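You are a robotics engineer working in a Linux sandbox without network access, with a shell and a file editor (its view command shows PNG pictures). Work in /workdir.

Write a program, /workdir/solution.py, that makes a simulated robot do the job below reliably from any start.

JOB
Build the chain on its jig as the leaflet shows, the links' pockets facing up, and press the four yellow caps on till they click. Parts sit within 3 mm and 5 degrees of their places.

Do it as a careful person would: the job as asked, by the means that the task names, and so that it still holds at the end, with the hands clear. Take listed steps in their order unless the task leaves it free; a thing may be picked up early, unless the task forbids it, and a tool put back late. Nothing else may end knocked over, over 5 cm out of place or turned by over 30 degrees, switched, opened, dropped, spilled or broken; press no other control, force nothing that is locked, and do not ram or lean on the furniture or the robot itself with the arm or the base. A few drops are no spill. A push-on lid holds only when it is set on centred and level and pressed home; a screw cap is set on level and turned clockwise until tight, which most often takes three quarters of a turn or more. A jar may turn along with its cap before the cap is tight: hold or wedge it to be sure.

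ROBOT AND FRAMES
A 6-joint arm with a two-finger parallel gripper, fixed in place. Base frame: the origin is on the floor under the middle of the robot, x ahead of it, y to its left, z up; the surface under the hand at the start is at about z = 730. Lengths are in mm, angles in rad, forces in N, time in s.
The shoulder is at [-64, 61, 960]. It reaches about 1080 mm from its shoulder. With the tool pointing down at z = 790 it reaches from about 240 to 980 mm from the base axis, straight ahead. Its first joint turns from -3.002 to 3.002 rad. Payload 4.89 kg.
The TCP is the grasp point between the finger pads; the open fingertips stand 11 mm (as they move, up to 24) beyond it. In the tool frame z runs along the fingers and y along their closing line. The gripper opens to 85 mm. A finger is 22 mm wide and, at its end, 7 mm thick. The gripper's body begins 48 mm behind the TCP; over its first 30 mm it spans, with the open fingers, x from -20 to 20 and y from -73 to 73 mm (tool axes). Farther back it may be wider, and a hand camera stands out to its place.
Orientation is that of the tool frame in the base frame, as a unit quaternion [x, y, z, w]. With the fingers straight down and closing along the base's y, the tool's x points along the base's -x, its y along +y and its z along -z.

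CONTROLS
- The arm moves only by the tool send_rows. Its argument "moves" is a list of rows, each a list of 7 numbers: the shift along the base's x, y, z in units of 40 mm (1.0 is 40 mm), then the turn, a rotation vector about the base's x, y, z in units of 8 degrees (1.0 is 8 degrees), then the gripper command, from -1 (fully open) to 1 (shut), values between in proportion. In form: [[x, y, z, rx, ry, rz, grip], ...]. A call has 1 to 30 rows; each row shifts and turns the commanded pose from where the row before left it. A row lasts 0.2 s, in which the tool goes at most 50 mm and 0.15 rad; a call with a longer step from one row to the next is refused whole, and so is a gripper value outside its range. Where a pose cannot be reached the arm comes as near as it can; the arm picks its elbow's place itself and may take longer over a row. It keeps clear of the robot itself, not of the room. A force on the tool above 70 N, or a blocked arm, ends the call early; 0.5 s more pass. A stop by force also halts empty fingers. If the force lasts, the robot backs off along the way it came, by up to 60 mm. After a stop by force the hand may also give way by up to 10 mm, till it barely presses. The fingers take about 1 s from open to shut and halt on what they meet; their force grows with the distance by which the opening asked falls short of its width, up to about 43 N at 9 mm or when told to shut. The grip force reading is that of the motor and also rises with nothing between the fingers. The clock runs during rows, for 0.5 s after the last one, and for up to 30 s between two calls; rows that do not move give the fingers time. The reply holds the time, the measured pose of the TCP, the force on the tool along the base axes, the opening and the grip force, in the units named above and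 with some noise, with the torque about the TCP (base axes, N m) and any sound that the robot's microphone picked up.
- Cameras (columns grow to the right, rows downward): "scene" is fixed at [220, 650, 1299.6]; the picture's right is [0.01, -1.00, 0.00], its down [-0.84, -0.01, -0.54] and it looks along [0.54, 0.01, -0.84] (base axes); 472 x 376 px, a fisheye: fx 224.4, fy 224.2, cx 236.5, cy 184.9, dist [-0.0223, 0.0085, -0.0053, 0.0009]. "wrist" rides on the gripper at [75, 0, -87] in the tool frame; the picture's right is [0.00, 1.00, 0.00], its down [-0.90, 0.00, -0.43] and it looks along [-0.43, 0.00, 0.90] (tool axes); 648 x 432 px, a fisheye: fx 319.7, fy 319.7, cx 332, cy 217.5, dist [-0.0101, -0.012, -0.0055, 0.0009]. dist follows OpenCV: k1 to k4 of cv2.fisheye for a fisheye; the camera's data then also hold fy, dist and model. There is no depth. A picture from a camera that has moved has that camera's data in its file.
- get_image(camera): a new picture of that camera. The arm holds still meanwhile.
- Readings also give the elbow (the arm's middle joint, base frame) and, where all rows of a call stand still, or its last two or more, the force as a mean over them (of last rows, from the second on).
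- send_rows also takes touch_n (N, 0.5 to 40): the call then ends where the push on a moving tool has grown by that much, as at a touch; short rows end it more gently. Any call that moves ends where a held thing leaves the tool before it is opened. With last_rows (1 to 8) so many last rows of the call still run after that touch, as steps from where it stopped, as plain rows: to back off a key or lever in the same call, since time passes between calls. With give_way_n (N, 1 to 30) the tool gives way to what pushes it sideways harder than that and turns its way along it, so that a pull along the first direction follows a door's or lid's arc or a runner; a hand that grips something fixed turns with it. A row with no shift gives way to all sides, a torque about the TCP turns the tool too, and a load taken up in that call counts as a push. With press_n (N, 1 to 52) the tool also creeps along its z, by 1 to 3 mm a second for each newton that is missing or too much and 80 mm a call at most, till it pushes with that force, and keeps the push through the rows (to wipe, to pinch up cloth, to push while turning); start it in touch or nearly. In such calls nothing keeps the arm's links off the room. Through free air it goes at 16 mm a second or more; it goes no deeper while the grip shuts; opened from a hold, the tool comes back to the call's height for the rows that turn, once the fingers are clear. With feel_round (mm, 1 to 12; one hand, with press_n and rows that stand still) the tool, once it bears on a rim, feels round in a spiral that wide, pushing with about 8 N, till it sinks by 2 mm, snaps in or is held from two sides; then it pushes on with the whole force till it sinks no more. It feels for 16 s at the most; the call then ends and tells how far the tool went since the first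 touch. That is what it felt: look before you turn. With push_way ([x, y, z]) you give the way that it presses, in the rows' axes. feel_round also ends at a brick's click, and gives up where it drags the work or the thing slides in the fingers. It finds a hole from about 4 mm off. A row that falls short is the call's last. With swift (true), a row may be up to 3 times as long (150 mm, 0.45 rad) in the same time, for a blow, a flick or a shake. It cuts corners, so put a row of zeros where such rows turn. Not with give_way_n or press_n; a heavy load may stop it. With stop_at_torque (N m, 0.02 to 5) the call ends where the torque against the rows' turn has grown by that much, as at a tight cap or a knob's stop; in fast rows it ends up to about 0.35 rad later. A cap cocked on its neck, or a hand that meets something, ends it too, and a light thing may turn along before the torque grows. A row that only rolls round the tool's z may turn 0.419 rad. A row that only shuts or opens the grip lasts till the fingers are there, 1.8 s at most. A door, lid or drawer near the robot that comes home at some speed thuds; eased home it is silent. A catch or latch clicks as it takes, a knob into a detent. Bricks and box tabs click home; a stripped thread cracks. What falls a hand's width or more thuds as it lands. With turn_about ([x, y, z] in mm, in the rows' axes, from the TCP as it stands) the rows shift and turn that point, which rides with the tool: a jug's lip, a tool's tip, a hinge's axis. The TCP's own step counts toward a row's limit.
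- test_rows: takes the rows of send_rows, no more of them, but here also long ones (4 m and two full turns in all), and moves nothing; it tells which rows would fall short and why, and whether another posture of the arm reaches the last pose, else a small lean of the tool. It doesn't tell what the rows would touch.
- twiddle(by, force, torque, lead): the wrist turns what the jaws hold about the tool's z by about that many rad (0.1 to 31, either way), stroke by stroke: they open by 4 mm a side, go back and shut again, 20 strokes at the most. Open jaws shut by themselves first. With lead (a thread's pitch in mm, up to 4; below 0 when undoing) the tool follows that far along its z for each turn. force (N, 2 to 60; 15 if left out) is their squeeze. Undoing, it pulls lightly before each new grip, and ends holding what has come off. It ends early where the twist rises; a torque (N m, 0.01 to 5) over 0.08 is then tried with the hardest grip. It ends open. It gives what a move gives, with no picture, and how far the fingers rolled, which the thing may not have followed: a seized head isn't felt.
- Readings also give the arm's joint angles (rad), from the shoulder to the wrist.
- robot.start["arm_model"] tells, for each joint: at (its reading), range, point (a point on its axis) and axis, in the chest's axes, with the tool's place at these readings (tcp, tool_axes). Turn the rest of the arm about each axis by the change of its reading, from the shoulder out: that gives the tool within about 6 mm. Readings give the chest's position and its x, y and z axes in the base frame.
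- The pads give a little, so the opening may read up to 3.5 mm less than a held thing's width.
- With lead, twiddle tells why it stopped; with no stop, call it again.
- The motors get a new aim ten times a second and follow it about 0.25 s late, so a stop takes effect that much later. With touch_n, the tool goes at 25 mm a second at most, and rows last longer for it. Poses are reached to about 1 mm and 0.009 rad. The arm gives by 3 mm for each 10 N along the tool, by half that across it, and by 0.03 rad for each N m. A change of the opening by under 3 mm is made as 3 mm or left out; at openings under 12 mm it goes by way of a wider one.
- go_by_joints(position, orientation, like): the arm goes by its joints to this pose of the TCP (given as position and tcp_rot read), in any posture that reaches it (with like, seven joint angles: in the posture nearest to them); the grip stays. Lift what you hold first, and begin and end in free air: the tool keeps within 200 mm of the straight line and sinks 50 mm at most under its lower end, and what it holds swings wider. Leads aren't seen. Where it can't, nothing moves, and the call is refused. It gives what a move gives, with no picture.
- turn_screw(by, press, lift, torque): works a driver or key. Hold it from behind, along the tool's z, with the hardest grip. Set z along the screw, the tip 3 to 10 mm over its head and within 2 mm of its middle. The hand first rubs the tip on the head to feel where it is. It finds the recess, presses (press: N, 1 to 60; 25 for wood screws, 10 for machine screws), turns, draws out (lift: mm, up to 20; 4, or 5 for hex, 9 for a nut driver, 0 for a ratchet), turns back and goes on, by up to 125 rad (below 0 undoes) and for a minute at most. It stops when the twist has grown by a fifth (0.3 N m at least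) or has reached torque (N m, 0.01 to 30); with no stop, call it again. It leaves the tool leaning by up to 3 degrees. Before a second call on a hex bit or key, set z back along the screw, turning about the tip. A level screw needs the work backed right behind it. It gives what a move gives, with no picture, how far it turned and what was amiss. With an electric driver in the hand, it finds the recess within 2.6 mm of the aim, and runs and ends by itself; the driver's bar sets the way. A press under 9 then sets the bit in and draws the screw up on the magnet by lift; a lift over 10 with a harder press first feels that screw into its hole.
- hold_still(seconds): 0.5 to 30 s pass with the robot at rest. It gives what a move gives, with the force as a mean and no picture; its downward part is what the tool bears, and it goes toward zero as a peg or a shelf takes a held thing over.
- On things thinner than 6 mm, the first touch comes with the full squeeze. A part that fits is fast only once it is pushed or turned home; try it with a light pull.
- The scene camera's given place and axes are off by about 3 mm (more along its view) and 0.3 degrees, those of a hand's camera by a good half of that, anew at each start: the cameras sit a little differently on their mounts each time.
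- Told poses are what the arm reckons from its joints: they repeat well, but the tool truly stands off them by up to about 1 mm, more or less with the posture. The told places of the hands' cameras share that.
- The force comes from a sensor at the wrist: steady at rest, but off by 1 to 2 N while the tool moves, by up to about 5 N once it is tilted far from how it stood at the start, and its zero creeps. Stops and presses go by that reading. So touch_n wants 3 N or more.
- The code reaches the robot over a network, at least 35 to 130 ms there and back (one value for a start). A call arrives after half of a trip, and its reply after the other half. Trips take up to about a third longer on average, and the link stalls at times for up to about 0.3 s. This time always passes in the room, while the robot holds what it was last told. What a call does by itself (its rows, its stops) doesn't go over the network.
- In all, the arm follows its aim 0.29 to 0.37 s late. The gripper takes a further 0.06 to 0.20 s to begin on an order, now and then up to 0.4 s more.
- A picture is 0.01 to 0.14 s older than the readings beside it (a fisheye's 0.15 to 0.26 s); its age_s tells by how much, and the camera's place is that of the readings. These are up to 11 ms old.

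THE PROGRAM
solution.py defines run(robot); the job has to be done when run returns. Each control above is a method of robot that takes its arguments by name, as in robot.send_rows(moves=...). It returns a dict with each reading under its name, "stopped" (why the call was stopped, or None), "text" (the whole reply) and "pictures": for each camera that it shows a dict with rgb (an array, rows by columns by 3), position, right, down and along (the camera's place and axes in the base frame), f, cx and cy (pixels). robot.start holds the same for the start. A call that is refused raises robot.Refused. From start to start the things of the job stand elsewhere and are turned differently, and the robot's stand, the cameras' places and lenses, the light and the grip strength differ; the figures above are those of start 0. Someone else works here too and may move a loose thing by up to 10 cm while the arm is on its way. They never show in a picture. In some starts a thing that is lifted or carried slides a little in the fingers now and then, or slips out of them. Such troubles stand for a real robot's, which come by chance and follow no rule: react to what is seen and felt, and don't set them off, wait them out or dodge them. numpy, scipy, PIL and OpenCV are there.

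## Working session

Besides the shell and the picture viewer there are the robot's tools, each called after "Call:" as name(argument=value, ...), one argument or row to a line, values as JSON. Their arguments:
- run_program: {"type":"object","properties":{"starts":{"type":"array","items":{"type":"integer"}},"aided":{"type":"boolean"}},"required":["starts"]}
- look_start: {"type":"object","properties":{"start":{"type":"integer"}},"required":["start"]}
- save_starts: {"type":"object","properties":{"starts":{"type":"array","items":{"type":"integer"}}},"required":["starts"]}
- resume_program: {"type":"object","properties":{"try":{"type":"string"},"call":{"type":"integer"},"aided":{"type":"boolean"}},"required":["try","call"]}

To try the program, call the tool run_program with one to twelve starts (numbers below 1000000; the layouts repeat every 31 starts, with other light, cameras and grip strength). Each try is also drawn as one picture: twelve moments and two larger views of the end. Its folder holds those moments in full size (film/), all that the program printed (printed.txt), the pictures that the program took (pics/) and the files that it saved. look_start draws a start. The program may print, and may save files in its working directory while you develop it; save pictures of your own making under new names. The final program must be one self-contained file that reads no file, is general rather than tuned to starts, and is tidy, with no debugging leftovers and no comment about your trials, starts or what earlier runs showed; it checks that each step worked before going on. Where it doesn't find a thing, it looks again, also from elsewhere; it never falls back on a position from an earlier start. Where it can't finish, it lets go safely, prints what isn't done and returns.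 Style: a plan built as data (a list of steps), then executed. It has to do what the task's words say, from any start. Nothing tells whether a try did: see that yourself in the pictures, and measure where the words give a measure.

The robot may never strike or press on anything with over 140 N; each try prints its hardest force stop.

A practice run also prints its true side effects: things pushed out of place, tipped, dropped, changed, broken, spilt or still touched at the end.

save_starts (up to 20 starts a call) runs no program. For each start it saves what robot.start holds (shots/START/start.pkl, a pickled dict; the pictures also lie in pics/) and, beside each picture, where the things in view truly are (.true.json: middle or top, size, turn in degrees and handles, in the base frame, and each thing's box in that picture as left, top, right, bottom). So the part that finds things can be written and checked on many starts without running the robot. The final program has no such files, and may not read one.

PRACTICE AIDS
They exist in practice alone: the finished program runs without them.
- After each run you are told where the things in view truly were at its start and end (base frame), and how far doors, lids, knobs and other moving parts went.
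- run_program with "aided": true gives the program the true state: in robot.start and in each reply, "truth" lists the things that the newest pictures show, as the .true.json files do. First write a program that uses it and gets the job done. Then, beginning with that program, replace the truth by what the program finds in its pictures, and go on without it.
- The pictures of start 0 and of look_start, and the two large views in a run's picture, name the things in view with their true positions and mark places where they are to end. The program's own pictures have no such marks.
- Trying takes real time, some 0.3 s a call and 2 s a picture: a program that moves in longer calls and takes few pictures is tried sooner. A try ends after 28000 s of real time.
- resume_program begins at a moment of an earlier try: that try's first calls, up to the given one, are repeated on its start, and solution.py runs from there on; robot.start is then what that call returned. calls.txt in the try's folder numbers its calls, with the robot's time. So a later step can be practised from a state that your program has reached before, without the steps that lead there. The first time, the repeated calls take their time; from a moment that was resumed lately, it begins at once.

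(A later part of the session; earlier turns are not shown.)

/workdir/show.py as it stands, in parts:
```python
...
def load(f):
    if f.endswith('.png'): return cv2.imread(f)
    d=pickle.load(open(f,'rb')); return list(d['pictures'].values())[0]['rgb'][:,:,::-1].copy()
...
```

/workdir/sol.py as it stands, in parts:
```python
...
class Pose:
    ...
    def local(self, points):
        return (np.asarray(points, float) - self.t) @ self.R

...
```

```bash
cd /workdir && cat src/2_vision.py && cat tv.py base.py show.py && ls runs runs/008_start32
```

```text
# ---------------------------------------------------------------------------------------------
# Pictures
# ---------------------------------------------------------------------------------------------

class View:
    """One picture with its camera. `mount` corrects the hand camera's told place and axes."""

    def __init__(self, picture, opening=None, mount=at(), white=(0.0, 0.0)):
        self.image = cv2.GaussianBlur(np.asarray(picture["rgb"], np.float32), (0, 0), 0.6)
        self.focal = np.array([picture["f"], picture.get("fy", picture["f"])], float)
        self.middle = np.array([picture["cx"], picture["cy"]], float)
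        self.dist = np.array(picture["dist"], float)
        self.told = Pose(axes_from(picture["along"], np.array(picture["right"], float)), np.array(picture["position"], float))
        self.tool = self.told * Pose(CAMERA_AXES, CAMERA_PLACE).inverse()
        self.camera = self.told * mount
        self.opening = opening
        logs = np.log(self.image + 6.0)
        self.redness = logs[..., 0] - logs[..., 1] - white[0]
        self.warmth = logs[..., 1] - logs[..., 2] - white[1]
        self.light = self.image.mean(2)
        self.clear = self._unobstructed()

    def _unobstructed(self):
        """The pixels inside the lens's circle that the hand doesn't cover."""
        rows, cols = np.indices(self.light.shape)
        clear = (np.hypot((cols - self.middle[0]) / self.focal[0], (rows - self.middle[1]) / self.focal[1]) < 0.98).astype(np.uint8)
        if self.opening is not None:
            for lo, hi in finger_boxes(self.opening) + [((-20, -40, -60), (20, 40, -48))]:
                outline = self.project(self.tool(grid(lo, hi, 12.0)))
                cv2.fillConvexPoly(clear, cv2.convexHull(np.round(outline).astype(np.int32)), 0)
        return cv2.erode(clear, np.ones((5, 5), np.uint8), borderValue=0)

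    def _bend(self, off_axis):
        return 1 + np.polyval(np.r_[self.dist[::-1], 0], off_axis ** 2)

    def project(self, points):
        q = self.camera.local(points)
        radius = np.hypot(q[..., 0], q[..., 1]) + 1e-9
        off_axis = np.minimum(np.arctan2(radius, q[..., 2]), 1.6)
        return q[..., :2] * (off_axis * self._bend(off_axis) / radius)[..., None] * self.focal + self.middle

    def rays(self, pixels):
        m = (np.asarray(pixels, float) - self.middle) / self.focal
        bent = np.hypot(m[..., 0], m[..., 1]) + 1e-9
        off_axis = bent
        for _ in range(5):
            off_axis = bent / self._bend(off_axis)
        return np.concatenate([m * (np.sin(off_axis) / bent)[..., None], np.cos(off_axis)[..., None]], -1) @ self.camera.R.T

    def on_plane(self, pixels, z):
        rays = self.rays(pixels)
        return self.camera.t + rays * ((z - self.camera.t[2]) / np.minimum(rays[..., 2], -1e-3))[..., None]

    def sample(self, layer, pixels, mode=cv2.INTER_LINEAR):
        pixels = np.asarray(pixels, np.float32)
        flat = pixels.reshape(-1, pixels.shape[-2] if pixels.ndim > 1 else 1, 2)
        return cv2.remap(layer, flat, None, mode).reshape(pixels.shape[:-1] + layer.shape[2:])

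    def sees(self, points):
        return self.sample(self.clear, self.project(points), cv2.INTER_NEAREST) > 0

    def colour_mask(self, colour):
        a, b = self.redness, self.warmth
        if colour == "blue":
            mask = (b < -0.34) & (a < -0.1)
        elif colour == "red":
            mask = (a > 0.65) & (b < 0.5)
        elif colour == "yellow":
            mask = (b > 0.62) & (b > 3.1 * a)
        elif colour == "bronze":
            mask = (b > 0.36) & (a > 0.19) & (a + b > 0.66) & (b < 3.1 * a) & (a < 0.65)
        else:
            mask = (abs(a) < 0.075) & (abs(b) < 0.085) & (self.light > 45)
        return mask.astype(np.uint8) & self.clear


# ---------------------------------------------------------------------------------------------
# Fitting a part's outlines to the edges in pictures
# ---------------------------------------------------------------------------------------------

def silhouettes(shape, eye):
    """For each convex piece of a shape seen from eye: its outline's corners, and their 2-D places."""
    axes = axes_from(-eye, X)

    def flatten(points):
        q = (points - eye) @ axes
        return q[:, :2] / q[:, 2:] * np.linalg.norm(eye)

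    hulls = [solid[cv2.convexHull(flatten(solid).astype(np.float32), returnPoints=False)[:, 0]] for solid in shape.solids]
    return hulls, flatten


def depth_inside(polygon, points):
    """How far 2-D points lie inside a convex, counter-clockwise polygon."""
    along = unit(np.roll(polygon, -1, 0) - polygon)
    offset = points[:, None] - polygon
    return (along[:, 0] * offset[..., 1] - along[:, 1] * offset[..., 0]).min(1)


def outlines(shape, eye, spacing=2.0):
    """Visible outline points in the part's frame, each with a direction out of its outline and
    whether its inside is a dark hole."""
    hulls, flatten = silhouettes(shape, eye)
    flat = [flatten(hull) for hull in hulls]
    points, outward, dark = [], [], []
    for i, hull in enumerate(hulls):
        closed = np.r_[hull, hull[:1]]
        run = np.r_[0, np.cumsum(np.linalg.norm(np.diff(flatten(closed), axis=0), axis=1))]
        where = np.arange(spacing / 2, run[-1], spacing)
        p = np.stack([np.interp(where, run, c) for c in closed.T], 1)
        normal = unit(np.cross(np.diff(closed, axis=0)[np.searchsorted(run, where) - 1], p - eye))
        for j, other in enumerate(flat):
            if j != i:
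                free = depth_inside(other, flatten(p)) < -0.3 if len(p) else []
                p, normal = p[free], normal[free]
        points.append(p), outward.append(normal), dark.append(np.zeros(len(p), bool))
    for mark in shape.marks:
        if mark.facing * unit(eye - mark.points.mean(0))[2] < 0.2:
            continue
        p = mark.points
        normal = unit(np.cross(np.roll(p, -1, 0) - np.roll(p, 1, 0), p - eye)) * -mark.facing
        keep = depth_inside(flat[0], flatten(p)) > 1.2
        for other in flat[1:] if mark.facing > 0 else []:
            keep &= depth_inside(other, flatten(p)) < -0.3
        points.append(p[keep]), outward.append(normal[keep]), dark.append(np.full(keep.sum(), mark.dark))
    return np.concatenate(points), np.concatenate(outward), np.concatenate(dark)


def find_edges(view, points, outward, dark, reach):
    """Search across an outline for edges. Gives each edge's pixel, normal, offset and contrast;
    the contrast is NaN where the outline can't be seen."""
    pixels = view.project(points)
    normals = unit(view.project(points + 0.2 * outward) - pixels)
    steps = np.arange(-reach - 1.5, reach + 1.51, 0.5)
    lines = pixels[:, None] + steps[:, None] * normals[:, None]
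    profile = view.sample(view.image, lines, cv2.INTER_CUBIC)
    clear = view.sample(view.clear, lines, cv2.INTER_NEAREST) > 0
    change = profile[:, 4:] - profile[:, :-4]
    grey = change.mean(2)
    slope = np.sqrt(grey ** 2 + 1.5 * ((change - grey[..., None]) ** 2).sum(2))
    slope = np.where(dark[:, None], np.maximum(grey, 0), slope) * clear[:, 2:-2]
    contrast = slope / (0.5 * (profile[:, 4:] + profile[:, :-4]).mean(2) + 25.0)
    peak = (slope[:, 1:-1] >= slope[:, :-2]) & (slope[:, 1:-1] > slope[:, 2:]) & clear[:, 2:-4] & clear[:, 4:-2]
    merit = np.sqrt(contrast[:, 1:-1]) * peak * np.exp(-0.5 * (steps[3:-3] / reach) ** 2)
    i, k = np.arange(len(points)), merit.argmax(1) + 1
    before, top, after = slope[i, k - 1], slope[i, k], slope[i, k + 1]
    offset = steps[k + 2] + np.clip(0.25 * (before - after) / np.minimum(before - 2 * top + after, -1e-6), -0.25, 0.25)
    strength = np.where(clear[:, len(steps) // 2], contrast[i, k] * (merit[i, k - 1] > 0), np.nan)
    return pixels + offset[:, None] * normals, normals, offset, strength


def trust(strength):
    return np.clip((np.nan_to_num(strength) - 0.035) / 0.1, 0, 1)


def edges_of(shape, pose, view, reach, covers=()):
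    """The edges that a view shows near a part's outlines, but for those behind other parts."""
    points, outward, dark = outlines(shape, pose.local(view.camera.t))
    for other in covers:
        hulls, flatten = silhouettes(other.shape, other.pose.local(view.camera.t))
        for hull in hulls:
            free = depth_inside(flatten(hull), flatten(other.pose.local(pose(points)))) < -1.0
            points, outward, dark = points[free], outward[free], dark[free]
    if not len(points):
        return points, np.zeros((0, 2)), np.zeros((0, 2)), np.zeros(0), np.zeros(0)
    return (points,) + find_edges(view, pose(points), outward @ pose.R.T, dark, reach)


def refine(shape, pose, views, slack, reaches, covers=()):
    """Move a pose till the part's outlines lie on the views' edges. `slack` is how far it is
    expected to be off: three shifts (mm) and three turns (degrees) in the part's own axes."""
    slack = np.r_[slack[:3], np.radians(slack[3:])]
    if shape.round:
        slack[5] = 1e-4
    step, probes = np.zeros(6), np.diag([0.1] * 3 + [0.002] * 3)
    for reach in reaches:
        rows, misses, weights = [], [], []
        for view in views:
            points, _, normals, offset, strength = edges_of(shape, pose.nudged(step), view, reach, covers)
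            pixels = view.project(np.array([pose.nudged(step + probe)(points) for probe in np.r_[probes, np.zeros((1, 6))]]))
            rows.append(((pixels[:6] - pixels[6]) * normals).sum(2).T / probes.diagonal())
            misses.append(offset), weights.append(trust(strength))
        rows, misses, weights = np.concatenate(rows), np.concatenate(misses), np.concatenate(weights)
        change, noise = np.zeros(6), max(0.35 * reach, 0.6)
        for _ in range(4):
            w = weights / (1 + ((misses - rows @ change) / noise) ** 2) / (2 * noise) ** 2
            change = np.linalg.solve(rows.T @ (rows * w[:, None]) + np.diag(slack ** -2.0), rows.T @ (w * misses) - step / slack ** 2)
        step = step + change
    return pose.nudged(step)


def support(shape, pose, views, covers=()):
    """The share of a part's visible outlines that lies on edges, from 0 to 1."""
    found = [edges_of(shape, pose, view, 2.0, covers)[3:] for view in views]
    offset, strength = (np.concatenate(x) for x in zip(*found))
    seen = ~np.isnan(strength)
    return float((trust(strength) * np.exp(-0.5 * (offset / 0.9) ** 2))[seen].sum() / max(seen.sum(), 20))


def tint(shape, pose, view):
    """The share of the part's place in a picture that has the part's colour."""
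    pixels = view.project(pose(0.85 * shape.cloud))
    clear = view.sample(view.clear, pixels, cv2.INTER_NEAREST) > 0
    return float(view.sample(view.colour_mask(shape.colour), pixels, cv2.INTER_NEAREST).sum() / max(clear.sum(), 5))
from sol import *
import pickle,glob,json
def LV(f,w=None,**k):
    d=pickle.load(open(f,'rb')); v=View(d['pictures']['wrist'],d.get('w',85) if w is None else w,**k); v.rgb=d['pictures']['wrist']['rgb']; return v
def draw(v,shape,pose,K=4,half=None,edges=True,covers=(),text=''):
    uv=v.project(pose(shape.corners)); o=np.round((uv.min(0)+uv.max(0))/2); h=half or int(np.ptp(uv,axis=0).max()/2+10)
    im=cv2.getRectSubPix(np.ascontiguousarray(v.rgb[:,:,::-1]),(2*h+1,2*h+1),(float(o[0]),float(o[1]))); im=(255*(im/255.)**.7).astype(np.uint8)
    im=cv2.resize(im,None,fx=K,fy=K,interpolation=cv2.INTER_CUBIC)
    P,e,n,off,st=edges_of(shape,pose,v,2.0,covers)
    for q,ee,s in zip(v.project(pose(P)),e,st):
        cv2.circle(im,tuple(np.round((q-o+h+.5)*K-.5).astype(int).tolist()),1,(0,255,0) if s==s else (128,128,128),-1)
        if edges and s>0.05: cv2.circle(im,tuple(np.round((ee-o+h+.5)*K-.5).astype(int).tolist()),1,(255,0,255),-1)
    cv2.putText(im,text,(2,12),0,0.45,(255,255,255),1)
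    return im
def sheet(ims,nc,size,name='pics/a.png'):
    ims=[cv2.resize(i,(size,size),interpolation=cv2.INTER_AREA) if size else i for i in ims]
    while len(ims)%nc: ims.append(ims[0]*0)
    cv2.imwrite(name,np.vstack([np.hstack(ims[i:i+nc]) for i in range(0,len(ims),nc)]))
import numpy as np, cv2, pickle, json
from scipy.spatial.transform import Rotation as Rot
def down(yaw_deg):
    return Rot.from_euler('z',yaw_deg,degrees=True).as_matrix()@np.diag([-1.,1,-1])
CAM_P=np.array([75.,0,-87]); CAM_R=np.array([[0,1,0],[-0.9022,0,-0.4312],[-0.4312,0,0.9022]]).T
U=np.array([1,-1,0])/2**.5; V=np.array([1,1,0])/2**.5; Z=np.array([0,0,1.])
class Arm:
    def __init__(s,robot):
        s.r=robot; s.last=robot.start; s.g=1-s.last['grip_width']/42.5 if s.last['gripper_force']<5 else 1; s.g=max(s.g,-1); s.n=0
        s.p,s.R=s.meas()
    def meas(s):
        return np.array(s.last['position'],float),Rot.from_quat(s.last['tcp_rot']).as_matrix()
    def rows(s,moves,**k):
        s.last=s.r.send_rows(moves=[[float(x) for x in m] for m in moves],**k); return s.last
    def go(s,p=None,R=None,step=45,hold=1,tag=None,**k):
        p0,R0=s.p,s.R
        p=p0 if p is None else np.array(p,float); R=R0 if R is None else R
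        d=p-p0; rv=Rot.from_matrix(R@R0.T).as_rotvec()
        n=int(max(1,np.ceil(np.linalg.norm(d)/step),np.ceil(np.linalg.norm(rv)/0.135)))
        rows=[list(d/n/40)+list(np.degrees(rv)/n/8)+[s.g]]*n+[[0]*6+[s.g]]*hold
        s.p,s.R=p,R
        for i in range(0,len(rows),30):
            s.rows(rows[i:i+30],**k)
            if s.last['stopped']:
                m=s.meas()[0]; s.p=p0+d*((m-p0)@d)/(d@d+1e-9); break
        if tag: s.rep(tag,p)
        return s.last
    def rep(s,tag,p=None):
        p1,R1=s.meas(); p=s.p if p is None else p
        extra=[l for l in s.last['text'].split('\n') if not l.startswith(('time','posi','tcp','contact','ft_','grip','joint','elbow','chest'))]
        print(tag,np.round(p1,1),'err',np.round(p1-p,1),np.round(np.degrees(Rot.from_matrix(R1@s.R.T).as_rotvec()),1),'F',s.last['contact_force'],s.last['ft_torque'],'w',s.last['grip_width'],s.last['gripper_force'],' '.join(extra)[:150].replace('the force on the tool changed by as much as was asked; the commanded pose now lies on the row\'s line, as far along as the tool got','TOUCH'))
    def grip(s,w):
        s.g=float(np.clip(1-w/42.5,-1,1)); s.rows([[0]*6+[s.g]]*2)
    def pic(s,name,cam='wrist'):
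        r=s.r.get_image(camera=cam); r["pose"]=(s.last["position"],s.last["tcp_rot"]); r['w']=s.last['grip_width']
        pickle.dump(r,open(f'{s.n:02d}_{name}.pkl','wb')); s.n+=1
        return r
    def over(s,xy,R,z=880):
        s.go([s.p[0],s.p[1],z],hold=0); s.go([xy[0],xy[1],z],R)
import sys,pickle,glob,cv2,numpy as np
def load(f):
    if f.endswith('.png'): return cv2.imread(f)
    d=pickle.load(open(f,'rb')); return list(d['pictures'].values())[0]['rgb'][:,:,::-1].copy()
sc=float(sys.argv[1]); nc=int(sys.argv[2]); fs=sys.argv[3:]
ims=[cv2.resize(load(f),None,fx=sc,fy=sc,interpolation=cv2.INTER_CUBIC if sc>1 else cv2.INTER_AREA) for f in fs]
h=max(i.shape[0] for i in ims); w=max(i.shape[1] for i in ims)
ims=[cv2.copyMakeBorder(i,0,h-i.shape[0],0,w-i.shape[1],0) for i in ims]
for i,f in zip(ims,fs): cv2.putText(i,f.split('/')[-1],(5,15),0,0.5,(0,255,255),1)
while len(ims)%nc: ims.append(ims[0]*0)
cv2.imwrite('pics/show.png',np.vstack([np.hstack(ims[i:i+nc]) for i in range(0,len(ims),nc)]))
runs:
002_start1
004_start0
005_start0
006_start0
007_start0
008_start32
008_start42
008_start44
008_start48
008_start49
008_start61

runs/008_start32:
00_first.pkl
01_survey.pkl
02_survey.pkl
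03_survey.pkl
04_cal.pkl
05_cal.pkl
06_cal.pkl
07_cal.pkl
08_A_bluelink_285_828.pkl
09_B_bluelink_285_828.pkl
10_A_pincap_347_687.pkl
11_B_pincap_347_687.pkl
12_A_bluelink_559_684.pkl
13_B_bluelink_559_684.pkl
14_A_bronzeroller_354_438.pkl
15_B_bronzeroller_354_438.pkl
16_A_bronzeroller_454_380.pkl
17_B_bronzeroller_454_380.pkl
18_A_bluelink_754_356.pkl
19_B_bluelink_754_356.pkl
20_A_pincap_860_319.pkl
21_B_pincap_860_319.pkl
calls.txt
film
film.png
pics
printed.txt
solution.py
truth.pk
```

View /workdir/start0/pics/000_scene.png

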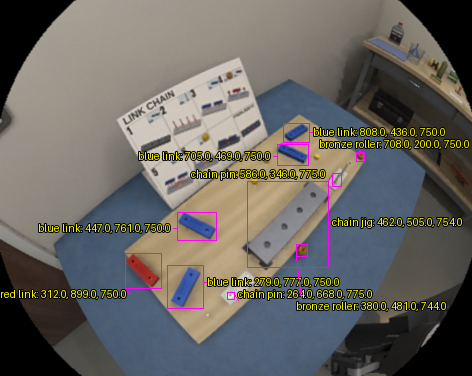

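```bash
cd /workdir && python3 show.py 0.75 3 runs/008_start32/0[0-9]*.pkl runs/008_start32/1[0-1]*.pkl; cat runs/008_start32/solution.py | tail -50; cat summ.py; python3 summ.py | head -70
```

```text
    def go(s,p=None,R=None,step=45,hold=1,tag=None,**k):
        p0,R0=s.p,s.R
        p=p0 if p is None else np.array(p,float); R=R0 if R is None else R
        d=p-p0; rv=Rot.from_matrix(R@R0.T).as_rotvec()
        n=int(max(1,np.ceil(np.linalg.norm(d)/step),np.ceil(np.linalg.norm(rv)/0.135)))
        rows=[list(d/n/40)+list(np.degrees(rv)/n/8)+[s.g]]*n+[[0]*6+[s.g]]*hold
        s.p,s.R=p,R
        for i in range(0,len(rows),30):
            s.rows(rows[i:i+30],**k)
            if s.last['stopped']:
                m=s.meas()[0]; s.p=p0+d*((m-p0)@d)/(d@d+1e-9); break
        if tag: s.rep(tag,p)
        return s.last
    def rep(s,tag,p=None):
        p1,R1=s.meas(); p=s.p if p is None else p
        extra=[l for l in s.last['text'].split('\n') if not l.startswith(('time','posi','tcp','contact','ft_','grip','joint','elbow','chest'))]
        print(tag,np.round(p1,1),'err',np.round(p1-p,1),np.round(np.degrees(Rot.from_matrix(R1@s.R.T).as_rotvec()),1),'F',s.last['contact_force'],s.last['ft_torque'],'w',s.last['grip_width'],s.last['gripper_force'],' '.join(extra)[:150].replace('the force on the tool changed by as much as was asked; the commanded pose now lies on the row\'s line, as far along as the tool got','TOUCH'))
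    def grip(s,w):
        s.g=float(np.clip(1-w/42.5,-1,1)); s.rows([[0]*6+[s.g]]*2)
    def pic(s,name,cam='wrist'):
        r=s.r.get_image(camera=cam); r["pose"]=(s.last["position"],s.last["tcp_rot"]); r['w']=s.last['grip_width']
        pickle.dump(r,open(f'{s.n:02d}_{name}.pkl','wb')); s.n+=1
        return r
    def over(s,xy,R,z=880):
        s.go([s.p[0],s.p[1],z],hold=0); s.go([xy[0],xy[1],z],R)
def frame(pos,axis,side):
    z=axis/np.linalg.norm(axis); x=side-z*(z@side); x/=np.linalg.norm(x); return np.array([x,np.cross(z,x),z]).T
def run(robot):
    a=Arm(robot)
    a.go([500,505,1050],down(45)); r=a.pic('first')
    T={(t['name'],tuple(t['centre'])):t for t in r['truth']}
    J=np.array([t['centre'] for t in T.values() if t['name']=='chain jig'][0])*[1,1,0]; P=lambda u,v,z:J+U*u+V*v+Z*z
    Rs=Rot.from_rotvec(U*np.radians(-12)).as_matrix()@down(45)
    for u in (-260,0,260):
        a.go(P(u,30,1100)-Rs@CAM_P,Rs,hold=2); r=a.pic('survey')
        T.update({(t['name'],tuple(t['centre'])):t for t in r['truth']})
    for u,v,z,yaw in ((0,0,850,45),(30,0,830,-45),(-30,0,830,135),(0,75,810,45)):
        if yaw==135: a.go(P(0,0,850),down(45),hold=0)
        a.go(P(u,v,z),down(yaw),hold=2); a.pic('cal')
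    pickle.dump(list(T.values()),open('truth.pk','wb'))
    a.go(P(0,75,880))
    parts=sorted([t for t in T.values() if t['name'] in('pin cap','bronze roller','blue link','red link')],key=lambda t:np.array(t['centre'])@U)
    for i,t in enumerate(parts):
        if not t['tilt'] and t['centre'][2]>745 and i%2: continue
        c=np.array(t['centre']); az=np.degrees(np.arctan2(c[1],c[0]-60)); rad=np.array([np.cos(np.radians(az)),np.sin(np.radians(az)),0]); tan=np.cross(Z,rad)
        far=np.hypot(c[0]-60,c[1])>860
        R=Rot.from_rotvec(tan*np.radians(-15 if far else 0)).as_matrix()@down(az-50)
        a.go(c-R@[60,0,115],R,hold=2); a.pic('A_%s_%d_%d'%(t['name'].replace(' ',''),c[0],c[1]))
        R=Rot.from_rotvec(tan*np.radians(-15 if far else 0)).as_matrix()@down(az+40)
        a.go(c-R@[-10,0,105],R,hold=2); a.pic('B_%s_%d_%d'%(t['name'].replace(' ',''),c[0],c[1]))
import json,pickle,numpy as np,cv2
for s in range(31):
    T={}
    for c in ('scene','wrist'):
        for t in json.load(open(f'shots/{s}/pics/000_{c}.true.json'))['things']:
            T[(t['name'],tuple(t['centre']))]=t
    d=pickle.load(open(f'shots/{s}/start.pkl','rb'))
    print('==',s,d['position'],d['tcp_rot'],'scene',d['pictures']['scene']['position'],d['pictures']['scene']['rgb'].shape,d['pictures']['scene']['f'], d['pictures']['wrist']['rgb'].shape,d['pictures']['wrist']['f'],d['pictures']['wrist'].get('model'))
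    print('   ',' | '.join(f"{k[0].replace('chain ','').replace('bronze ','').replace('pin cap','cap').replace(' link','')} {int(k[1][0])},{int(k[1][1])},{int(k[1][2])}"+(f" y{int(t['yaw'])}" if 'link' in k[0] or 'jig' in k[0] else '')+(f" T{t['tilt']}" if t['tilt'] else '') for k,t in sorted(T.items())))
== 0 [138.7, 464.7, 992.2] [0.0, 1.0, 0.0, 0.0] scene [ 220.   650.  1299.6] (376, 472, 3) 224.4 (432, 648, 3) 319.7 fisheye
    blue 279,777,750 y-113 | blue 447,761,750 y-27 | blue 705,469,750 y149 | blue 808,436,750 y39 | roller 380,481,744 T36 | roller 708,200,750 | jig 462,505,754 y-45 | pin 264,668,775 | pin 586,346,775 | pin 625,307,775 | cap 593,600,749 | red 312,899,750 y-35
== 1 [446.1, 336.5, 1044.0] [-0.001, 1.0, 0.0, 0.0] scene [ 400.   650.  1299.5] (376, 472, 3) 224.4 (432, 648, 3) 319.7 fisheye
    blue 285,828,750 y-134 | blue 558,685,750 y-90 | blue 730,514,750 y14 | blue 754,357,750 y73 | roller 353,438,738 | roller 454,381,738 | jig 462,505,754 y-45 | pin 264,668,775 | pin 303,629,775 | pin 586,346,775 | pin 625,307,775 | cap 347,687,749 | cap 455,753,749 | cap 837,416,749 | cap 860,319,739 T90 | red 392,826,750 y-129
== 2 [351.8, 520.9, 1059.7] [0.0, 1.0, 0.0, 0.0] scene [  50. -500. 1464.] (376, 472, 3) 224.4 (432, 648, 3) 319.7 fisheye
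    blue 351,849,750 y60 | blue 602,679,750 y-131 | blue 685,557,750 y135 | blue 746,394,750 y-13 | roller 212,740,750 | roller 792,263,750 | jig 533,505,754 y-45 | kit board 600,572,740 | pin 335,668,775 | pin 374,629,775 | pin 657,346,775 | cap 596,571,749 | cap 753,534,749 | cap 865,284,749 | cap 901,411,749 | red 471,835,750 y65
== 3 [285.4, 580.0, 1053.9] [0.0, 1.0, 0.0, 0.0] scene [  50.   500.  1303.9] (376, 472, 3) 224.4 (432, 648, 3) 319.7 fisheye
    blue 349,771,750 y-165 | blue 537,684,750 y127 | blue 738,445,750 y138 | blue 849,259,750 y139 | roller 186,715,750 | roller 655,175,738 | jig 498,470,754 y-45 | pin 300,632,775 | pin 339,593,775 | pin 622,310,775 | pin 660,272,775 | cap 479,577,749 | cap 626,500,749 | cap 793,437,749 | cap 865,361,749 | red 446,797,750 y-133
== 4 [628.1, 117.8, 1005.5] [0.001, 1.0, 0.0, 0.002] scene [ 220.   500.  1459.6] (376, 472, 3) 224.4 (432, 648, 3) 319.7 fisheye
    blue 379,877,750 y-42 | blue 480,789,750 y53 | blue 708,605,750 y17 | blue 866,393,750 y-48 | roller 371,499,738 | roller 612,286,738 | pin 300,703,775 | pin 339,664,775 | pin 621,381,775 | pin 660,342,775 | cap 431,752,749 | cap 608,651,749 | cap 800,351,749 | cap 873,460,749 | red 250,879,746 y152 T16
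== 5 [116.3, 604.7, 1090.3] [0.0, 1.0, 0.0, 0.0] scene [  50.   650.  1463.9] (376, 472, 3) 224.4 (432, 648, 3) 319.7 fisheye
    blue 538,776,750 y43 | blue 787,565,750 y-1 | blue 809,427,750 y-45 | blue 882,402,750 y100 | roller 374,747,750 | roller 844,253,750 | pin 406,668,775 | pin 445,629,775 | pin 728,346,775 | pin 767,307,775 | cap 566,660,749 | cap 685,672,749 | red 436,825,750 y126
== 6 [432.6, 427.2, 1049.4] [0.0, 1.0, 0.0, 0.0] scene [ 220.  -500.  1459.5] (376, 472, 3) 224.4 (432, 648, 3) 319.7 fisheye
    blue 492,830,750 y-118 | blue 501,712,750 y-145 | blue 748,567,750 y-153 | blue 863,291,750 y-48 | roller 299,620,738 | roller 465,433,738 | jig 533,505,754 y-45 | pin 335,668,775 | pin 374,629,775 | pin 657,346,775 | pin 696,307,775 | cap 496,624,749 | cap 647,486,749 | cap 798,349,749 | cap 867,398,749 | red 324,816,750 y-25
== 7 [548.4, 61.5, 1092.4] [0.0, 1.0, 0.0, 0.0] scene [ 400.  -500.  1299.6] (376, 472, 3) 224.4 (432, 648, 3) 319.7 fisheye
    blue 467,772,750 y-90 | blue 551,562,750 y133 | blue 752,342,750 y-45 | blue 771,468,750 y-103 | roller 212,765,744 T34 | roller 755,149,745 T40 | pin 300,632,775 | pin 339,593,775 | pin 621,311,775 | pin 660,272,775 | cap 695,518,749 | cap 704,372,749 | cap 844,426,749 | red 356,703,750 y-138
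== 8 [536.4, 163.1, 1036.8] [-0.001, 1.0, 0.003, 0.0] scene [  50.  -650.  1456.1] (376, 472, 3) 224.4 (432, 648, 3) 319.7 fisheye
    blue 359,776,750 y59 | blue 635,522,750 y29 | blue 704,622,750 y-163 | blue 870,424,750 y52 | roller 227,687,738 | roller 635,297,744 T35 | pin 300,703,775 | pin 339,664,775 | pin 621,381,775 | pin 660,342,775 | cap 462,760,749 | cap 589,690,749 | cap 858,319,737 | red 284,870,750 y27
== 9 [560.8, 21.3, 1082.9] [0.0, 1.0, -0.001, 0.001] scene [ 400.  -500.  1299.6] (376, 472, 3) 224.4 (432, 648, 3) 319.7 fisheye
    blue 406,759,750 y-45 | blue 520,690,750 y116 | blue 651,567,750 y160 | blue 788,378,750 y-45 | roller 402,469,738 | roller 544,379,738 | pin 335,668,775 | pin 374,629,775 | pin 657,346,775 | pin 696,307,775 | cap 646,677,749 | cap 720,444,749 | cap 865,388,749 | red 289,820,750 y108
== 10 [267.5, 513.7, 1009.4] [0.0, 1.0, -0.001, 0.0] scene [ 400.   650.  1299.6] (376, 472, 3) 224.4 (432, 648, 3) 319.7 fisheye
    blue 387,926,750 y-141 | blue 677,581,750 y-26 | blue 767,520,750 y-100 | blue 815,377,750 y159 | roller 388,583,738 | roller 620,371,738 | jig 533,576,754 y-45 | kit board 600,643,740 | pin 335,738,775 | pin 374,699,775 | pin 657,417,775 | pin 696,378,775 | cap 404,764,749 | cap 541,767,749 | red 321,864,750 y-111
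== 11 [556.5, 54.1, 1093.4] [0.0, 1.0, 0.0, 0.001] scene [ 220.  650. 1464.] (376, 472, 3) 224.4 (432, 648, 3) 319.7 fisheye
    blue 307,871,750 y-114 | blue 520,802,750 y64 | blue 586,690,750 y-101 | blue 805,348,749 y-113 T13 | roller 208,877,750 | roller 480,425,738 | pin 303,699,775 | pin 586,417,775 | pin 625,378,775 | cap 381,794,749 | cap 515,726,749 | cap 798,453,749 | cap 886,379,737 T180 | red 392,903,750 y46
== 12 [229.8, 374.4, 1032.8] [0.0, 1.0, 0.001, 0.001] scene [ 400.  -650.  1459.6] (376, 472, 3) 224.4 (432, 648, 3) 319.7 fisheye
    blue 372,782,750 y138 | blue 470,688,750 y151 | blue 491,564,750 y-58 | blue 698,356,750 y-66 | roller 206,554,738 | roller 495,236,738 | jig 427,470,754 y-45 | pin 229,632,775 | pin 268,593,775 | pin 551,310,775 | pin 590,272,775 | cap 621,552,749 | cap 657,514,749 | cap 752,441,749 | cap 789,311,749 | red 281,803,750 y-94
== 13 [528.9, 313.4, 1028.4] [0.0, 1.0, 0.0, 0.002] scene [  50.  -650.  1459.6] (376, 472, 3) 224.4 (432, 648, 3) 319.7 fisheye
    blue 490,776,750 y-45 | blue 613,640,750 y-35 | blue 791,380,750 y93 | blue 941,258,746 y-58 T19 | roller 346,586,738 | roller 832,208,750 | jig 604,505,754 y-45 | pin 406,668,775 | pin 445,629,775 | pin 728,346,775 | pin 767,307,775 | cap 681,623,749 | cap 733,624,749 | cap 866,327,749 | cap 941,380,749 | red 487,885,750 y-55
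== 14 [83.0, 584.3, 1025.6] [0.0, 1.0, -0.001, 0.0] scene [ 220.   650.  1299.6] (376, 472, 3) 224.4 (432, 648, 3) 319.7 fisheye
    blue 389,764,750 y34 | blue 508,692,750 y-60 | blue 574,618,750 y140 | blue 902,404,750 y-152 | roller 262,602,738 | roller 678,243,738 | pin 300,703,775 | pin 339,664,775 | pin 622,381,775 | pin 660,342,775 | cap 554,761,749 | cap 647,661,749 | cap 744,461,749 | cap 834,482,749 | red 376,904,750 y-42
== 15 [533.2, 269.7, 1024.1] [-0.001, 1.0, -0.001, 0.001] scene [ 220.  -650.  1463.9] (376, 472, 3) 224.4 (432, 648, 3) 319.7 fisheye
    blue 339,819,750 y-45 | blue 479,560,750 y-166 | blue 595,470,750 y34 | blue 806,372,750 y-135 | roller 619,323,750 | jig 392,505,754 y-45 | kit board 459,572,740 | pin 194,668,775 | pin 233,629,775 | pin 515,346,775 | pin 554,307,775 | cap 389,800,749 | cap 542,441,749 | cap 701,343,749 | cap 753,306,749 | red 234,750,750 y-9
== 16 [342.7, 432.9, 1003.9] [0.0, 1.0, 0.0, 0.0] scene [  50. -500. 1460.] (376, 472, 3) 224.4 (432, 648, 3) 319.7 fisheye
    blue 201,899,745 y-54 T20 | blue 349,745,750 y-45 | blue 631,623,750 y45 | blue 682,413,750 y-45 | roller 235,643,750 | roller 648,202,738 | jig 427,540,754 y-45 | pin 229,703,775 | pin 268,664,775 | pin 551,381,775 | pin 590,342,775 | cap 416,714,749 | cap 509,672,749 | cap 774,365,749 | cap 848,381,737 | red 307,851,750 y-41
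== 17 [131.0, 566.0, 1052.3] [-0.001, 1.0, 0.0, 0.0] scene [ 220.  -500.  1460.6] (376, 472, 3) 224.4 (432, 648, 3) 319.7 fisheye
    blue 264,830,750 y-45 | blue 288,762,750 y128 | blue 515,752,750 y21 | blue 715,523,750 y-150 | roller 143,863,750 | roller 432,428,744 T34 | jig 392,576,754 y-45 | pin 194,738,775 | pin 233,699,775 | pin 515,417,775 | pin 554,378,775 | cap 478,590,749 | cap 527,631,749 | cap 744,402,749 | red 224,923,750 y97
== 18 [523.5, 27.2, 996.3] [-0.001, 1.0, 0.0, 0.001] scene [ 220.   500.  1456.2] (376, 472, 3) 224.4 (432, 648, 3) 319.7 fisheye
    blue 247,735,750 y70 | blue 361,600,750 y139 | blue 633,545,750 y-178 | blue 788,367,750 y44 | roller 303,442,738 | roller 736,192,750 | pin 586,275,775 | pin 625,236,775 | cap 473,688,749 | cap 558,576,749 | cap 813,198,737 | red 292,794,750 y-131
== 19 [91.8, 600.6, 992.3] [0.0, 1.0, 0.0, 0.0] scene [ 400.  -500.  1459.6] (376, 472, 3) 224.4 (432, 648, 3) 319.7 fisheye
    blue 325,749,750 y-22 | blue 427,673,750 y180 | blue 583,585,750 y-14 | blue 851,407,750 y-58 | roller 237,579,738 | roller 674,312,750 | pin 264,668,775 | pin 303,629,775 | pin 586,346,775 | red 288,850,750 y81
== 20 [152.9, 494.8, 1091.3] [-0.002, 1.0, 0.0, 0.0] scene [ 220.  -650.  1459.6] (376, 472, 3) 224.4 (432, 648, 3) 319.7 fisheye
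    blue 264,830,750 y-45 | blue 286,752,750 y150 | blue 621,639,750 y14 | blue 660,410,750 y56 | roller 82,727,738 | roller 427,369,738 | jig 392,576,754 y-45 | pin 194,738,775 | pin 233,699,775 | pin 515,416,775 | pin 554,378,775 | cap 497,579,749 | cap 697,543,749 | cap 768,458,749 | red 169,896,750 y-44
== 21 [211.9, 603.5, 1081.4] [0.0, 1.0, 0.0, 0.0] scene [ 400.   650.  1459.6] (376, 472, 3) 224.4 (432, 648, 3) 319.7 fisheye
    blue 394,711,750 y-47 | blue 565,504,750 y94 | blue 655,319,750 y-27 | blue 880,270,747 y-18 T15 | roller 305,479,738 | roller 629,145,738 | jig 462,434,754 y-45 | pin 264,597,775 | pin 303,558,775 | cap 645,540,749 | cap 818,301,749 | red 242,760,750 y-124
== 22 [333.3, 495.7, 1054.4] [0.0, 1.0, 0.0, 0.0] scene [ 220.   650.  1463.9] (376, 472, 3) 224.4 (432, 648, 3) 319.7 fisheye
    blue 335,759,750 y-45 | blue 563,535,750 y-131 | blue 651,439,750 y73 | blue 858,313,746 y-59 T17 | roller 194,791,750 | roller 705,264,750 | jig 462,505,754 y-45 | kit board 530,572,740 | pin 264,668,775 | pin 303,629,775 | pin 586,346,775 | cap 641,622,749 | cap 708,372,749 | cap 712,521,749 | cap 809,368,749 | red 334,832,750 y-42
== 23 [303.8, 426.0, 1009.6] [0.0, 1.0, 0.0, 0.0] scene [ 220.   650.  1299.5] (376, 472, 3) 224.4 (432, 648, 3) 319.7 fisheye
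    blue 335,689,750 y-45 | blue 429,716,750 y-141 | blue 678,496,750 y171 | blue 793,385,750 y-99 | roller 320,455,738 | roller 663,297,750 | jig 462,434,754 y-45 | pin 264,597,775 | pin 303,558,775 | pin 586,275,775 | pin 625,236,775 | cap 480,660,749 | cap 542,467,749 | cap 822,265,749 | cap 870,299,749 | red 288,795,750 y-73
== 24 [524.1, 181.1, 1076.8] [0.0, 1.0, 0.0, 0.001] scene [ 220.   500.  1460.6] (376, 472, 3) 224.4 (432, 648, 3) 319.7 fisheye
    blue 300,795,750 y-45 | blue 455,800,750 y-143 | blue 665,556,750 y-66 | blue 827,416,750 y-105 | roller 282,705,750 | roller 400,451,738 | pin 229,703,775 | pin 268,664,775 | pin 551,381,775 | pin 590,342,775 | cap 535,629,749 | cap 554,712,749 | cap 663,450,749 | cap 789,286,737 T180 | red 307,881,750 y-59
== 25 [-70.6, 521.0, 1093.7] [-0.001, 1.0, 0.0, 0.0] scene [ 220.   500.  1303.9] (376, 472, 3) 224.4 (432, 648, 3) 319.7 fisheye
    blue 276,784,750 y-59 | blue 526,668,750 y-115 | blue 591,477,750 y108 | blue 701,302,750 y25 | roller 107,774,750 | roller 438,291,738 | pin 194,668,775 | pin 233,629,775 | pin 515,346,775 | pin 554,307,775 | cap 409,579,749 | cap 491,618,749 | red 234,854,750 y124
== 26 [351.0, 296.4, 1072.4] [0.0, 1.0, 0.0, -0.001] scene [ 400.   650.  1459.6] (376, 472, 3) 224.4 (432, 648, 3) 319.7 fisheye
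    blue 264,870,750 y134 | blue 502,727,750 y-19 | blue 694,629,750 y36 | blue 820,444,750 y51 | roller 202,684,738 | roller 555,376,744 T35 | jig 498,540,754 y-45 | pin 300,703,775 | pin 339,664,775 | pin 622,381,775 | pin 660,342,775 | cap 728,460,749 | cap 839,494,749 | cap 875,375,749 | red 420,826,750 y118
== 27 [150.2, 464.3, 1058.7] [0.0, 1.0, 0.0, 0.001] scene [ 400.   500.  1459.6] (376, 472, 3) 224.4 (432, 648, 3) 319.7 fisheye
    blue 288,758,750 y-159 | blue 650,582,750 y-170 | blue 703,426,750 y70 | blue 752,342,750 y-45 | roller 156,684,738 | roller 460,365,738 | pin 300,632,775 | pin 339,593,775 | pin 622,310,775 | pin 660,272,775 | cap 515,697,749 | cap 553,583,749 | red 459,760,750 y42
== 28 [444.0, 176.7, 1068.0] [0.0, 1.0, 0.0, 0.0] scene [ 220.  -500.  1459.6] (376, 472, 3) 224.4 (432, 648, 3) 319.7 fisheye
    blue 330,800,750 y126 | blue 385,710,750 y-45 | blue 525,671,750 y27 | blue 859,394,750 y24 | roller 173,651,738 | roller 651,182,738 | pin 264,668,775 | pin 303,629,775 | pin 586,346,775 | pin 625,307,775 | cap 529,560,749 | cap 593,466,749 | cap 827,327,749 | red 286,878,750 y-70
== 29 [156.5, 446.1, 1006.2] [0.001, 1.0, 0.001, 0.0] scene [ 220.  -650.  1459.6] (376, 472, 3) 224.4 (432, 648, 3) 319.7 fisheye
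    blue 262,796,750 y-62 | blue 457,782,750 y15 | blue 578,648,750 y73 | blue 730,474,750 y-127 | roller 123,888,744 T34 | roller 560,453,750 | jig 392,576,754 y-45 | kit board 459,643,740 | pin 194,738,775 | pin 233,699,775 | pin 515,416,775 | pin 554,378,775 | cap 612,535,749 | cap 649,393,749 | cap 700,434,749 | red 201,928,750 y96
== 30 [376.7, 323.1, 1037.3] [0.0, 1.0, 0.0, 0.0] scene [  50. -500. 1304.] (376, 472, 3) 224.4 (432, 648, 3) 319.7 fisheye
    blue 414,823,750 y-171 | blue 519,611,750 y120 | blue 600,496,750 y44 | blue 843,400,750 y127 | roller 211,759,750 | roller 479,322,738 | jig 462,505,754 y-45 | pin 264,668,775 | pin 303,629,775 | pin 586,346,775 | pin 625,307,775 | cap 402,663,749 | cap 481,769,749 | cap 741,447,749 | cap 804,269,739 T90 | red 310,853,750 y-61
```

View /workdir/pics/show.png

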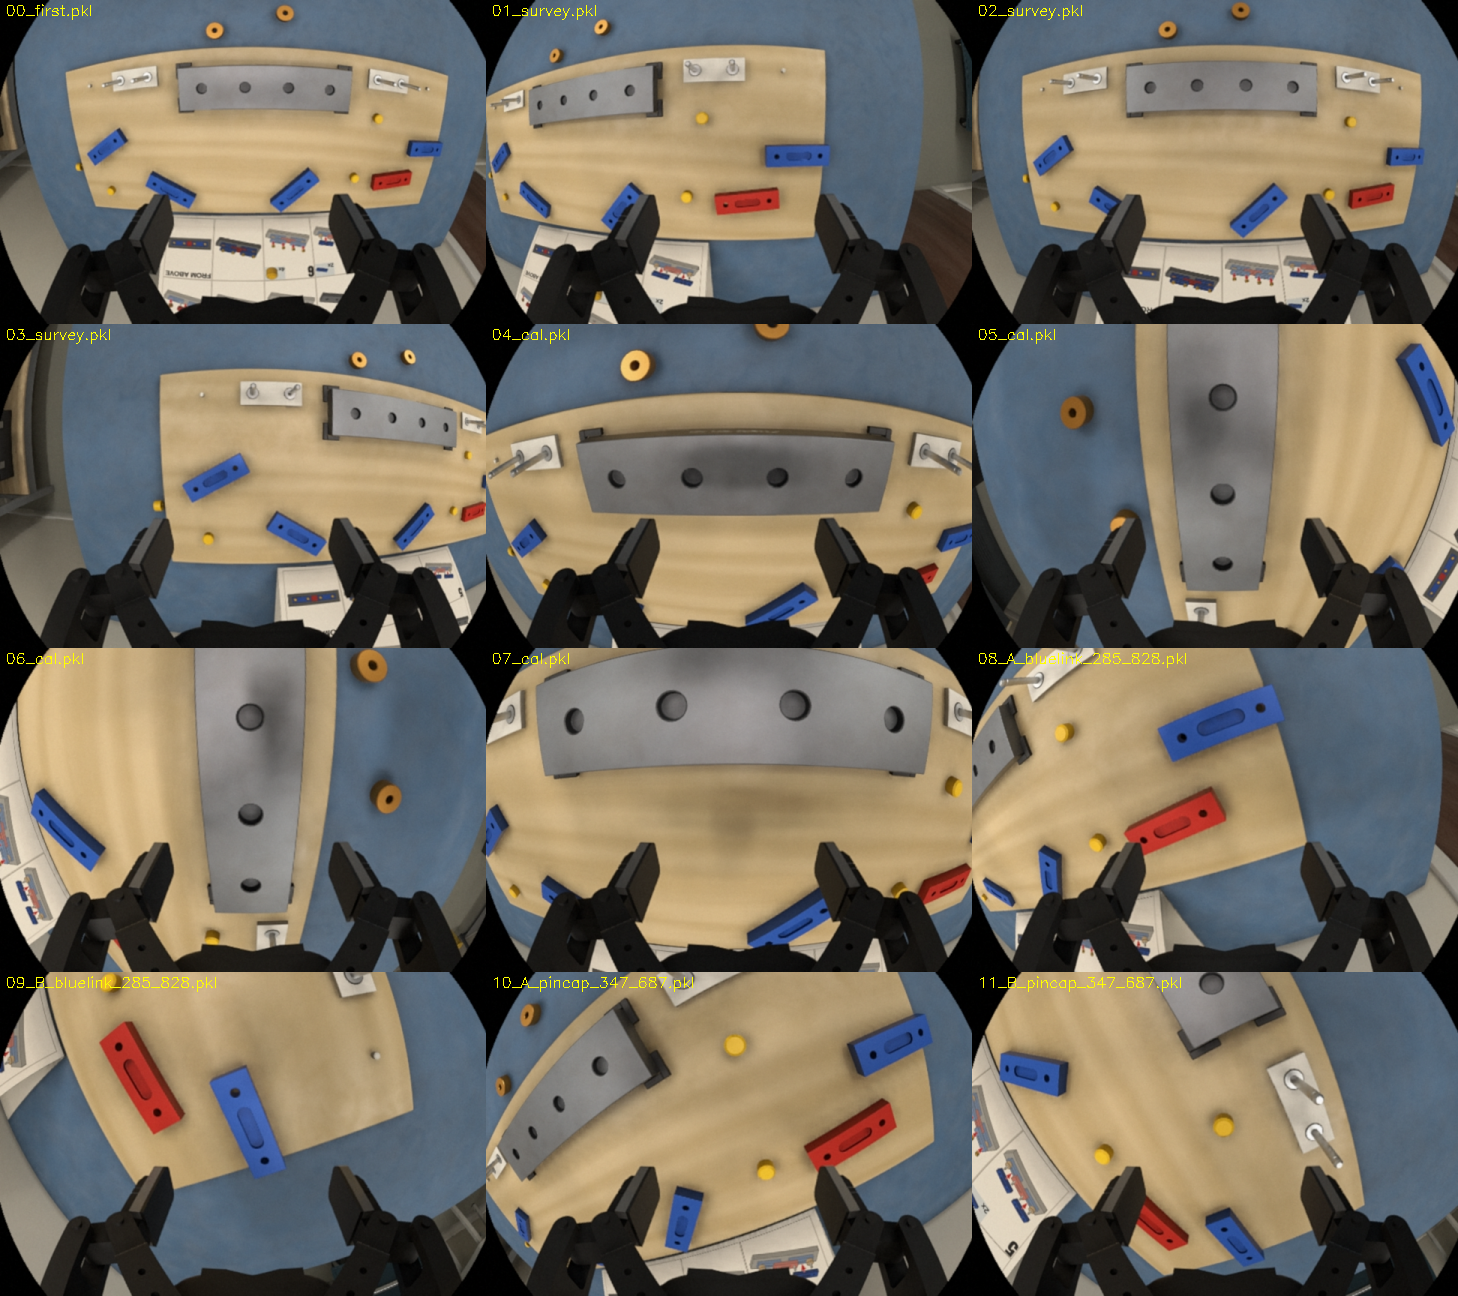

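```bash
cd /workdir && ls runs/007_start0; python3 show.py 0.75 3 runs/007_start0/*.pkl; cat t_cal.py; python3 - <<'E'
from sol import *
import pickle
for s in range(0,31,3):
    d=pickle.load(open(f'shots/{s}/start.pkl','rb')); p=d['pictures']['wrist']
    T=Pose(Rotation.from_quat(d['tcp_rot']).as_matrix(),np.array(d['position']))
    print(s,T.local(p['position']).round(2),(T.R.T@p['along']).round(4),p['f'],p['cx'],p['cy'],p['dist'])
print(d['arm_model']); print(d.keys())
E
```

```text
00_pregrip.pkl
01_pinhand.pkl
02_pinabove.pkl
03_pinset.pkl
04_pinhand.pkl
05_pinabove.pkl
06_pins.pkl
07_tip.pkl
08_linkpre.pkl
09_linkhand.pkl
10_linkabove.pkl
11_linkin.pkl
12_linkpre.pkl
13_linkhand.pkl
14_linkabove.pkl
15_linkin.pkl
16_end.pkl
calls.txt
film
film.png
pics
printed.txt
solution.py
from cam import *
import glob,copy
from scipy.spatial.transform import Rotation as Rot
from scipy.optimize import least_squares
CAM_R=np.array([[0,1,0],[-0.9022,0,-0.4312],[-0.4312,0,0.9022]]).T
fs=sorted(glob.glob('runs/006_start0/*cal.pkl')); cams=[LC(f) for f in fs]
for f,c in zip(fs,cams):
    d=pickle.load(open(f,'rb')); Rt=Rot.from_quat(d['pose'][1]).as_matrix()
    Rt=c.R@CAM_R.T; print(np.round(c.c-d['pose'][0]-Rt@[75,0,-87],2),end='')
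print()
def corr(c,x):
    d=copy.copy(c); Rt=c.R@CAM_R.T; d.c=c.c+Rt@x[:3]; d.R=c.R@Rot.from_rotvec(x[3:6]*1e-3).as_matrix(); d.f=c.f*(1+x[6]*1e-3); return d
a=np.linspace(0,2*np.pi,40,endpoint=False); N=np.stack([np.cos(a),np.sin(a),0*a],1)
def model(j):
    P=np.concatenate([np.array([u,0,0])+N*j[4] for u in (-102,-34,34,102)]); R=Rot.from_euler('z',j[3],degrees=True).as_matrix()
    return P@R.T+j[:3], np.tile(N,(4,1))@R.T
def edges(c,P,Nn,reach):
    g=cv2.GaussianBlur(c.rgb.astype(np.float32).mean(2),(0,0),0.6)
    uv=c.proj(P); t=c.proj(P+0.1*np.cross([0,0,1],Nn))-uv; n=np.stack([t[:,1],-t[:,0]],1); n/=np.linalg.norm(n,axis=1)[:,None]
    n*=np.sign(((c.proj(P+0.1*Nn)-uv)*n).sum(1))[:,None]
    s=np.arange(-reach,reach+.01,0.25); q=(uv[:,None]+s[None,:,None]*n[:,None]).astype(np.float32)
    pr=cv2.remap(g,q[...,0],q[...,1],cv2.INTER_CUBIC); d=pr[:,4:]-pr[:,:-4]; k=d.argmax(1); i=np.arange(len(k))
    ok=(k>0)&(k<d.shape[1]-1)&(d[i,k]>4)&(pr[:,-1]>60); k=np.clip(k,1,d.shape[1]-2)
    o=s[k+2]+0.25*0.5*(d[i,k-1]-d[i,k+1])/(d[i,k-1]-2*d[i,k]+d[i,k+1]-1e-9)
    return uv+o[:,None]*n,n,ok
for useF in (0,1):
  x=np.zeros(7); j=np.array([462,505,765.5,-45,8.5])
  for reach in (8,4,3,2.5):
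    P,Nn=model(j); obs=[edges(corr(c,x),P,Nn,reach) for c in cams]
    def res(p,split=False):
        xx=p[:7].copy(); xx[6]*=useF; jj=np.r_[p[7:9],765.5,p[9:11]]; P,_=model(jj)
        r=[(((corr(c,xx).proj(P)-e)*n).sum(1))[ok] for c,(e,n,ok) in zip(cams,obs)]
        return r if split else np.concatenate(r)
    s=least_squares(res,np.r_[x,j[[0,1,3,4]]],loss='cauchy',f_scale=0.4); x=s.x[:7]*np.r_[np.ones(6),useF]; j=np.r_[s.x[7:9],765.5,s.x[9:11]]
  print(np.round(x,2),np.round(j,2),[f'{np.median(abs(r))*1.48:.2f}' for r in res(s.x,True)])
  x[6]*=useF
  for c,(e,n,ok) in zip(cams,obs):
    out=[]
    for h in range(4):
        m=ok&(np.arange(160)//40==h)
        if m.sum()<28: out.append('      -      '); continue
        r=least_squares(lambda p:((corr(c,x).proj(model(j+np.r_[p[:2],0,0,p[2]])[0])-e)*n).sum(1)[m],np.zeros(3),loss='cauchy',f_scale=.4).x
        out.append(f'{r[0]:6.2f} {r[1]:6.2f}')
    if useF==0: print(' | '.join(out))

ims=[]
for i in (0,4,7,8,11,12):
    c=corr(cams[i],x); P,Nn=model(j); row=[]
    for h in range(4):
        m=np.arange(160)//40==h; uv=c.proj(P[m]); o=np.clip(np.round(uv.mean(0)).astype(int),30,[617,401]); K=5
        im=c.rgb[o[1]-30:o[1]+30,o[0]-30:o[0]+30,::-1]; im=(255*(im/255.)**.6).astype(np.uint8); im=cv2.resize(im,None,fx=K,fy=K,interpolation=cv2.INTER_CUBIC)
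        for q,e,k in zip(uv,obs[i][0][m],obs[i][2][m]):
            cv2.circle(im,tuple(np.round((q-o+30.5)*K-.5).astype(int).tolist()),1,(0,255,0),-1)
            if k: cv2.circle(im,tuple(np.round((e-o+30.5)*K-.5).astype(int).tolist()),1,(0,0,255),-1)
        row.append(im)
    ims.append(np.vstack(row))
cv2.imwrite('pics/a.png',np.hstack(ims))
0 [ 74.8   0.9 -86.7] [-4.312e-01  9.000e-04  9.022e-01] 319.7 332.0 217.5 [-0.0101 -0.012  -0.0055  0.0009]
3 [ 75.1   0.8 -86.8] [-4.309e-01 -3.000e-04  9.024e-01] 319.7 332.0 217.5 [-0.0101 -0.012  -0.0055  0.0009]
6 [ 74.9   0.9 -86.6] [-4.293e-01 -8.000e-04  9.032e-01] 319.7 332.0 217.5 [-0.0101 -0.012  -0.0055  0.0009]
9 [ 7.573e+01 -7.000e-02 -8.695e+01] [-4.298e-01  2.000e-04  9.030e-01] 319.7 332.0 217.5 [-0.0101 -0.012  -0.0055  0.0009]
12 [ 74.13   1.07 -86.95] [-0.4301  0.0017  0.9028] 319.7 332.0 217.5 [-0.0101 -0.012  -0.0055  0.0009]
15 [ 75.02   1.08 -86.65] [-0.4288  0.0027  0.9035] 319.7 332.0 217.5 [-0.0101 -0.012  -0.0055  0.0009]
18 [ 75.13  -0.75 -87.15] [-0.4298 -0.0015  0.903 ] 319.7 332.0 217.5 [-0.0101 -0.012  -0.0055  0.0009]
21 [ 75.   -0.9 -86.7] [-0.4312 -0.001   0.9022] 319.7 332.0 217.5 [-0.0101 -0.012  -0.0055  0.0009]
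24 [ 75.83  -0.4  -86.85] [-4.291e-01  1.000e-04  9.033e-01] 319.7 332.0 217.5 [-0.0101 -0.012  -0.0055  0.0009]
27 [ 75.63  -0.4  -86.65] [-4.300e-01 -7.000e-04  9.029e-01] 319.7 332.0 217.5 [-0.0101 -0.012  -0.0055  0.0009]
30 [ 74.1  -0.1 -87.1] [-4.293e-01  4.000e-04  9.032e-01] 319.7 332.0 217.5 [-0.0101 -0.012  -0.0055  0.0009]
{'at': [0.49428, -0.10838, 0.0, 1.94517, 1.83609, 1.57045, 0.49358], 'range': [[-2.96706, 2.96706], [-1.65806, 1.95477], [0.0, 0.0], [0.03491, 2.86234], [-1.15192, 4.76475], [-2.96706, 2.96706], [-3.05433, 3.05433]], 'point': [[60.0, 0.0, 0.0], [-5.5, 121.5, 0.0], [-5.5, 121.5, 0.0], [16.2, -15.6, 422.5], [349.2, 163.8, 319.5], [288.9, 275.6, 319.5], [376.8, 323.0, 219.4]], 'axis': [[0.0, 0.0, 1.0], [-0.4744, 0.8803, 0.0], [0.0, 0.0, 0.0], [-0.4744, 0.8803, 0.0], [0.4744, -0.8803, 0.0], [-0.8803, -0.4744, 0.0008], [-0.0009, -0.0001, -1.0]], 'slides': [False, False, False, False, False, False, False], 'tcp': [376.7, 323.0, 77.3], 'tool_axes': [[-1.0, -0.0007, 0.0009], [-0.0007, 1.0, -0.0001], [-0.0009, -0.0001, -1.0]]}
dict_keys(['stopped', 'text', 'time_s', 'position', 'tcp_rot', 'contact_force', 'ft_torque', 'grip_width', 'gripper_force', 'joint angles', 'elbow', 'chest position', 'chest axes', 'pictures', 'arm_model'])
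```

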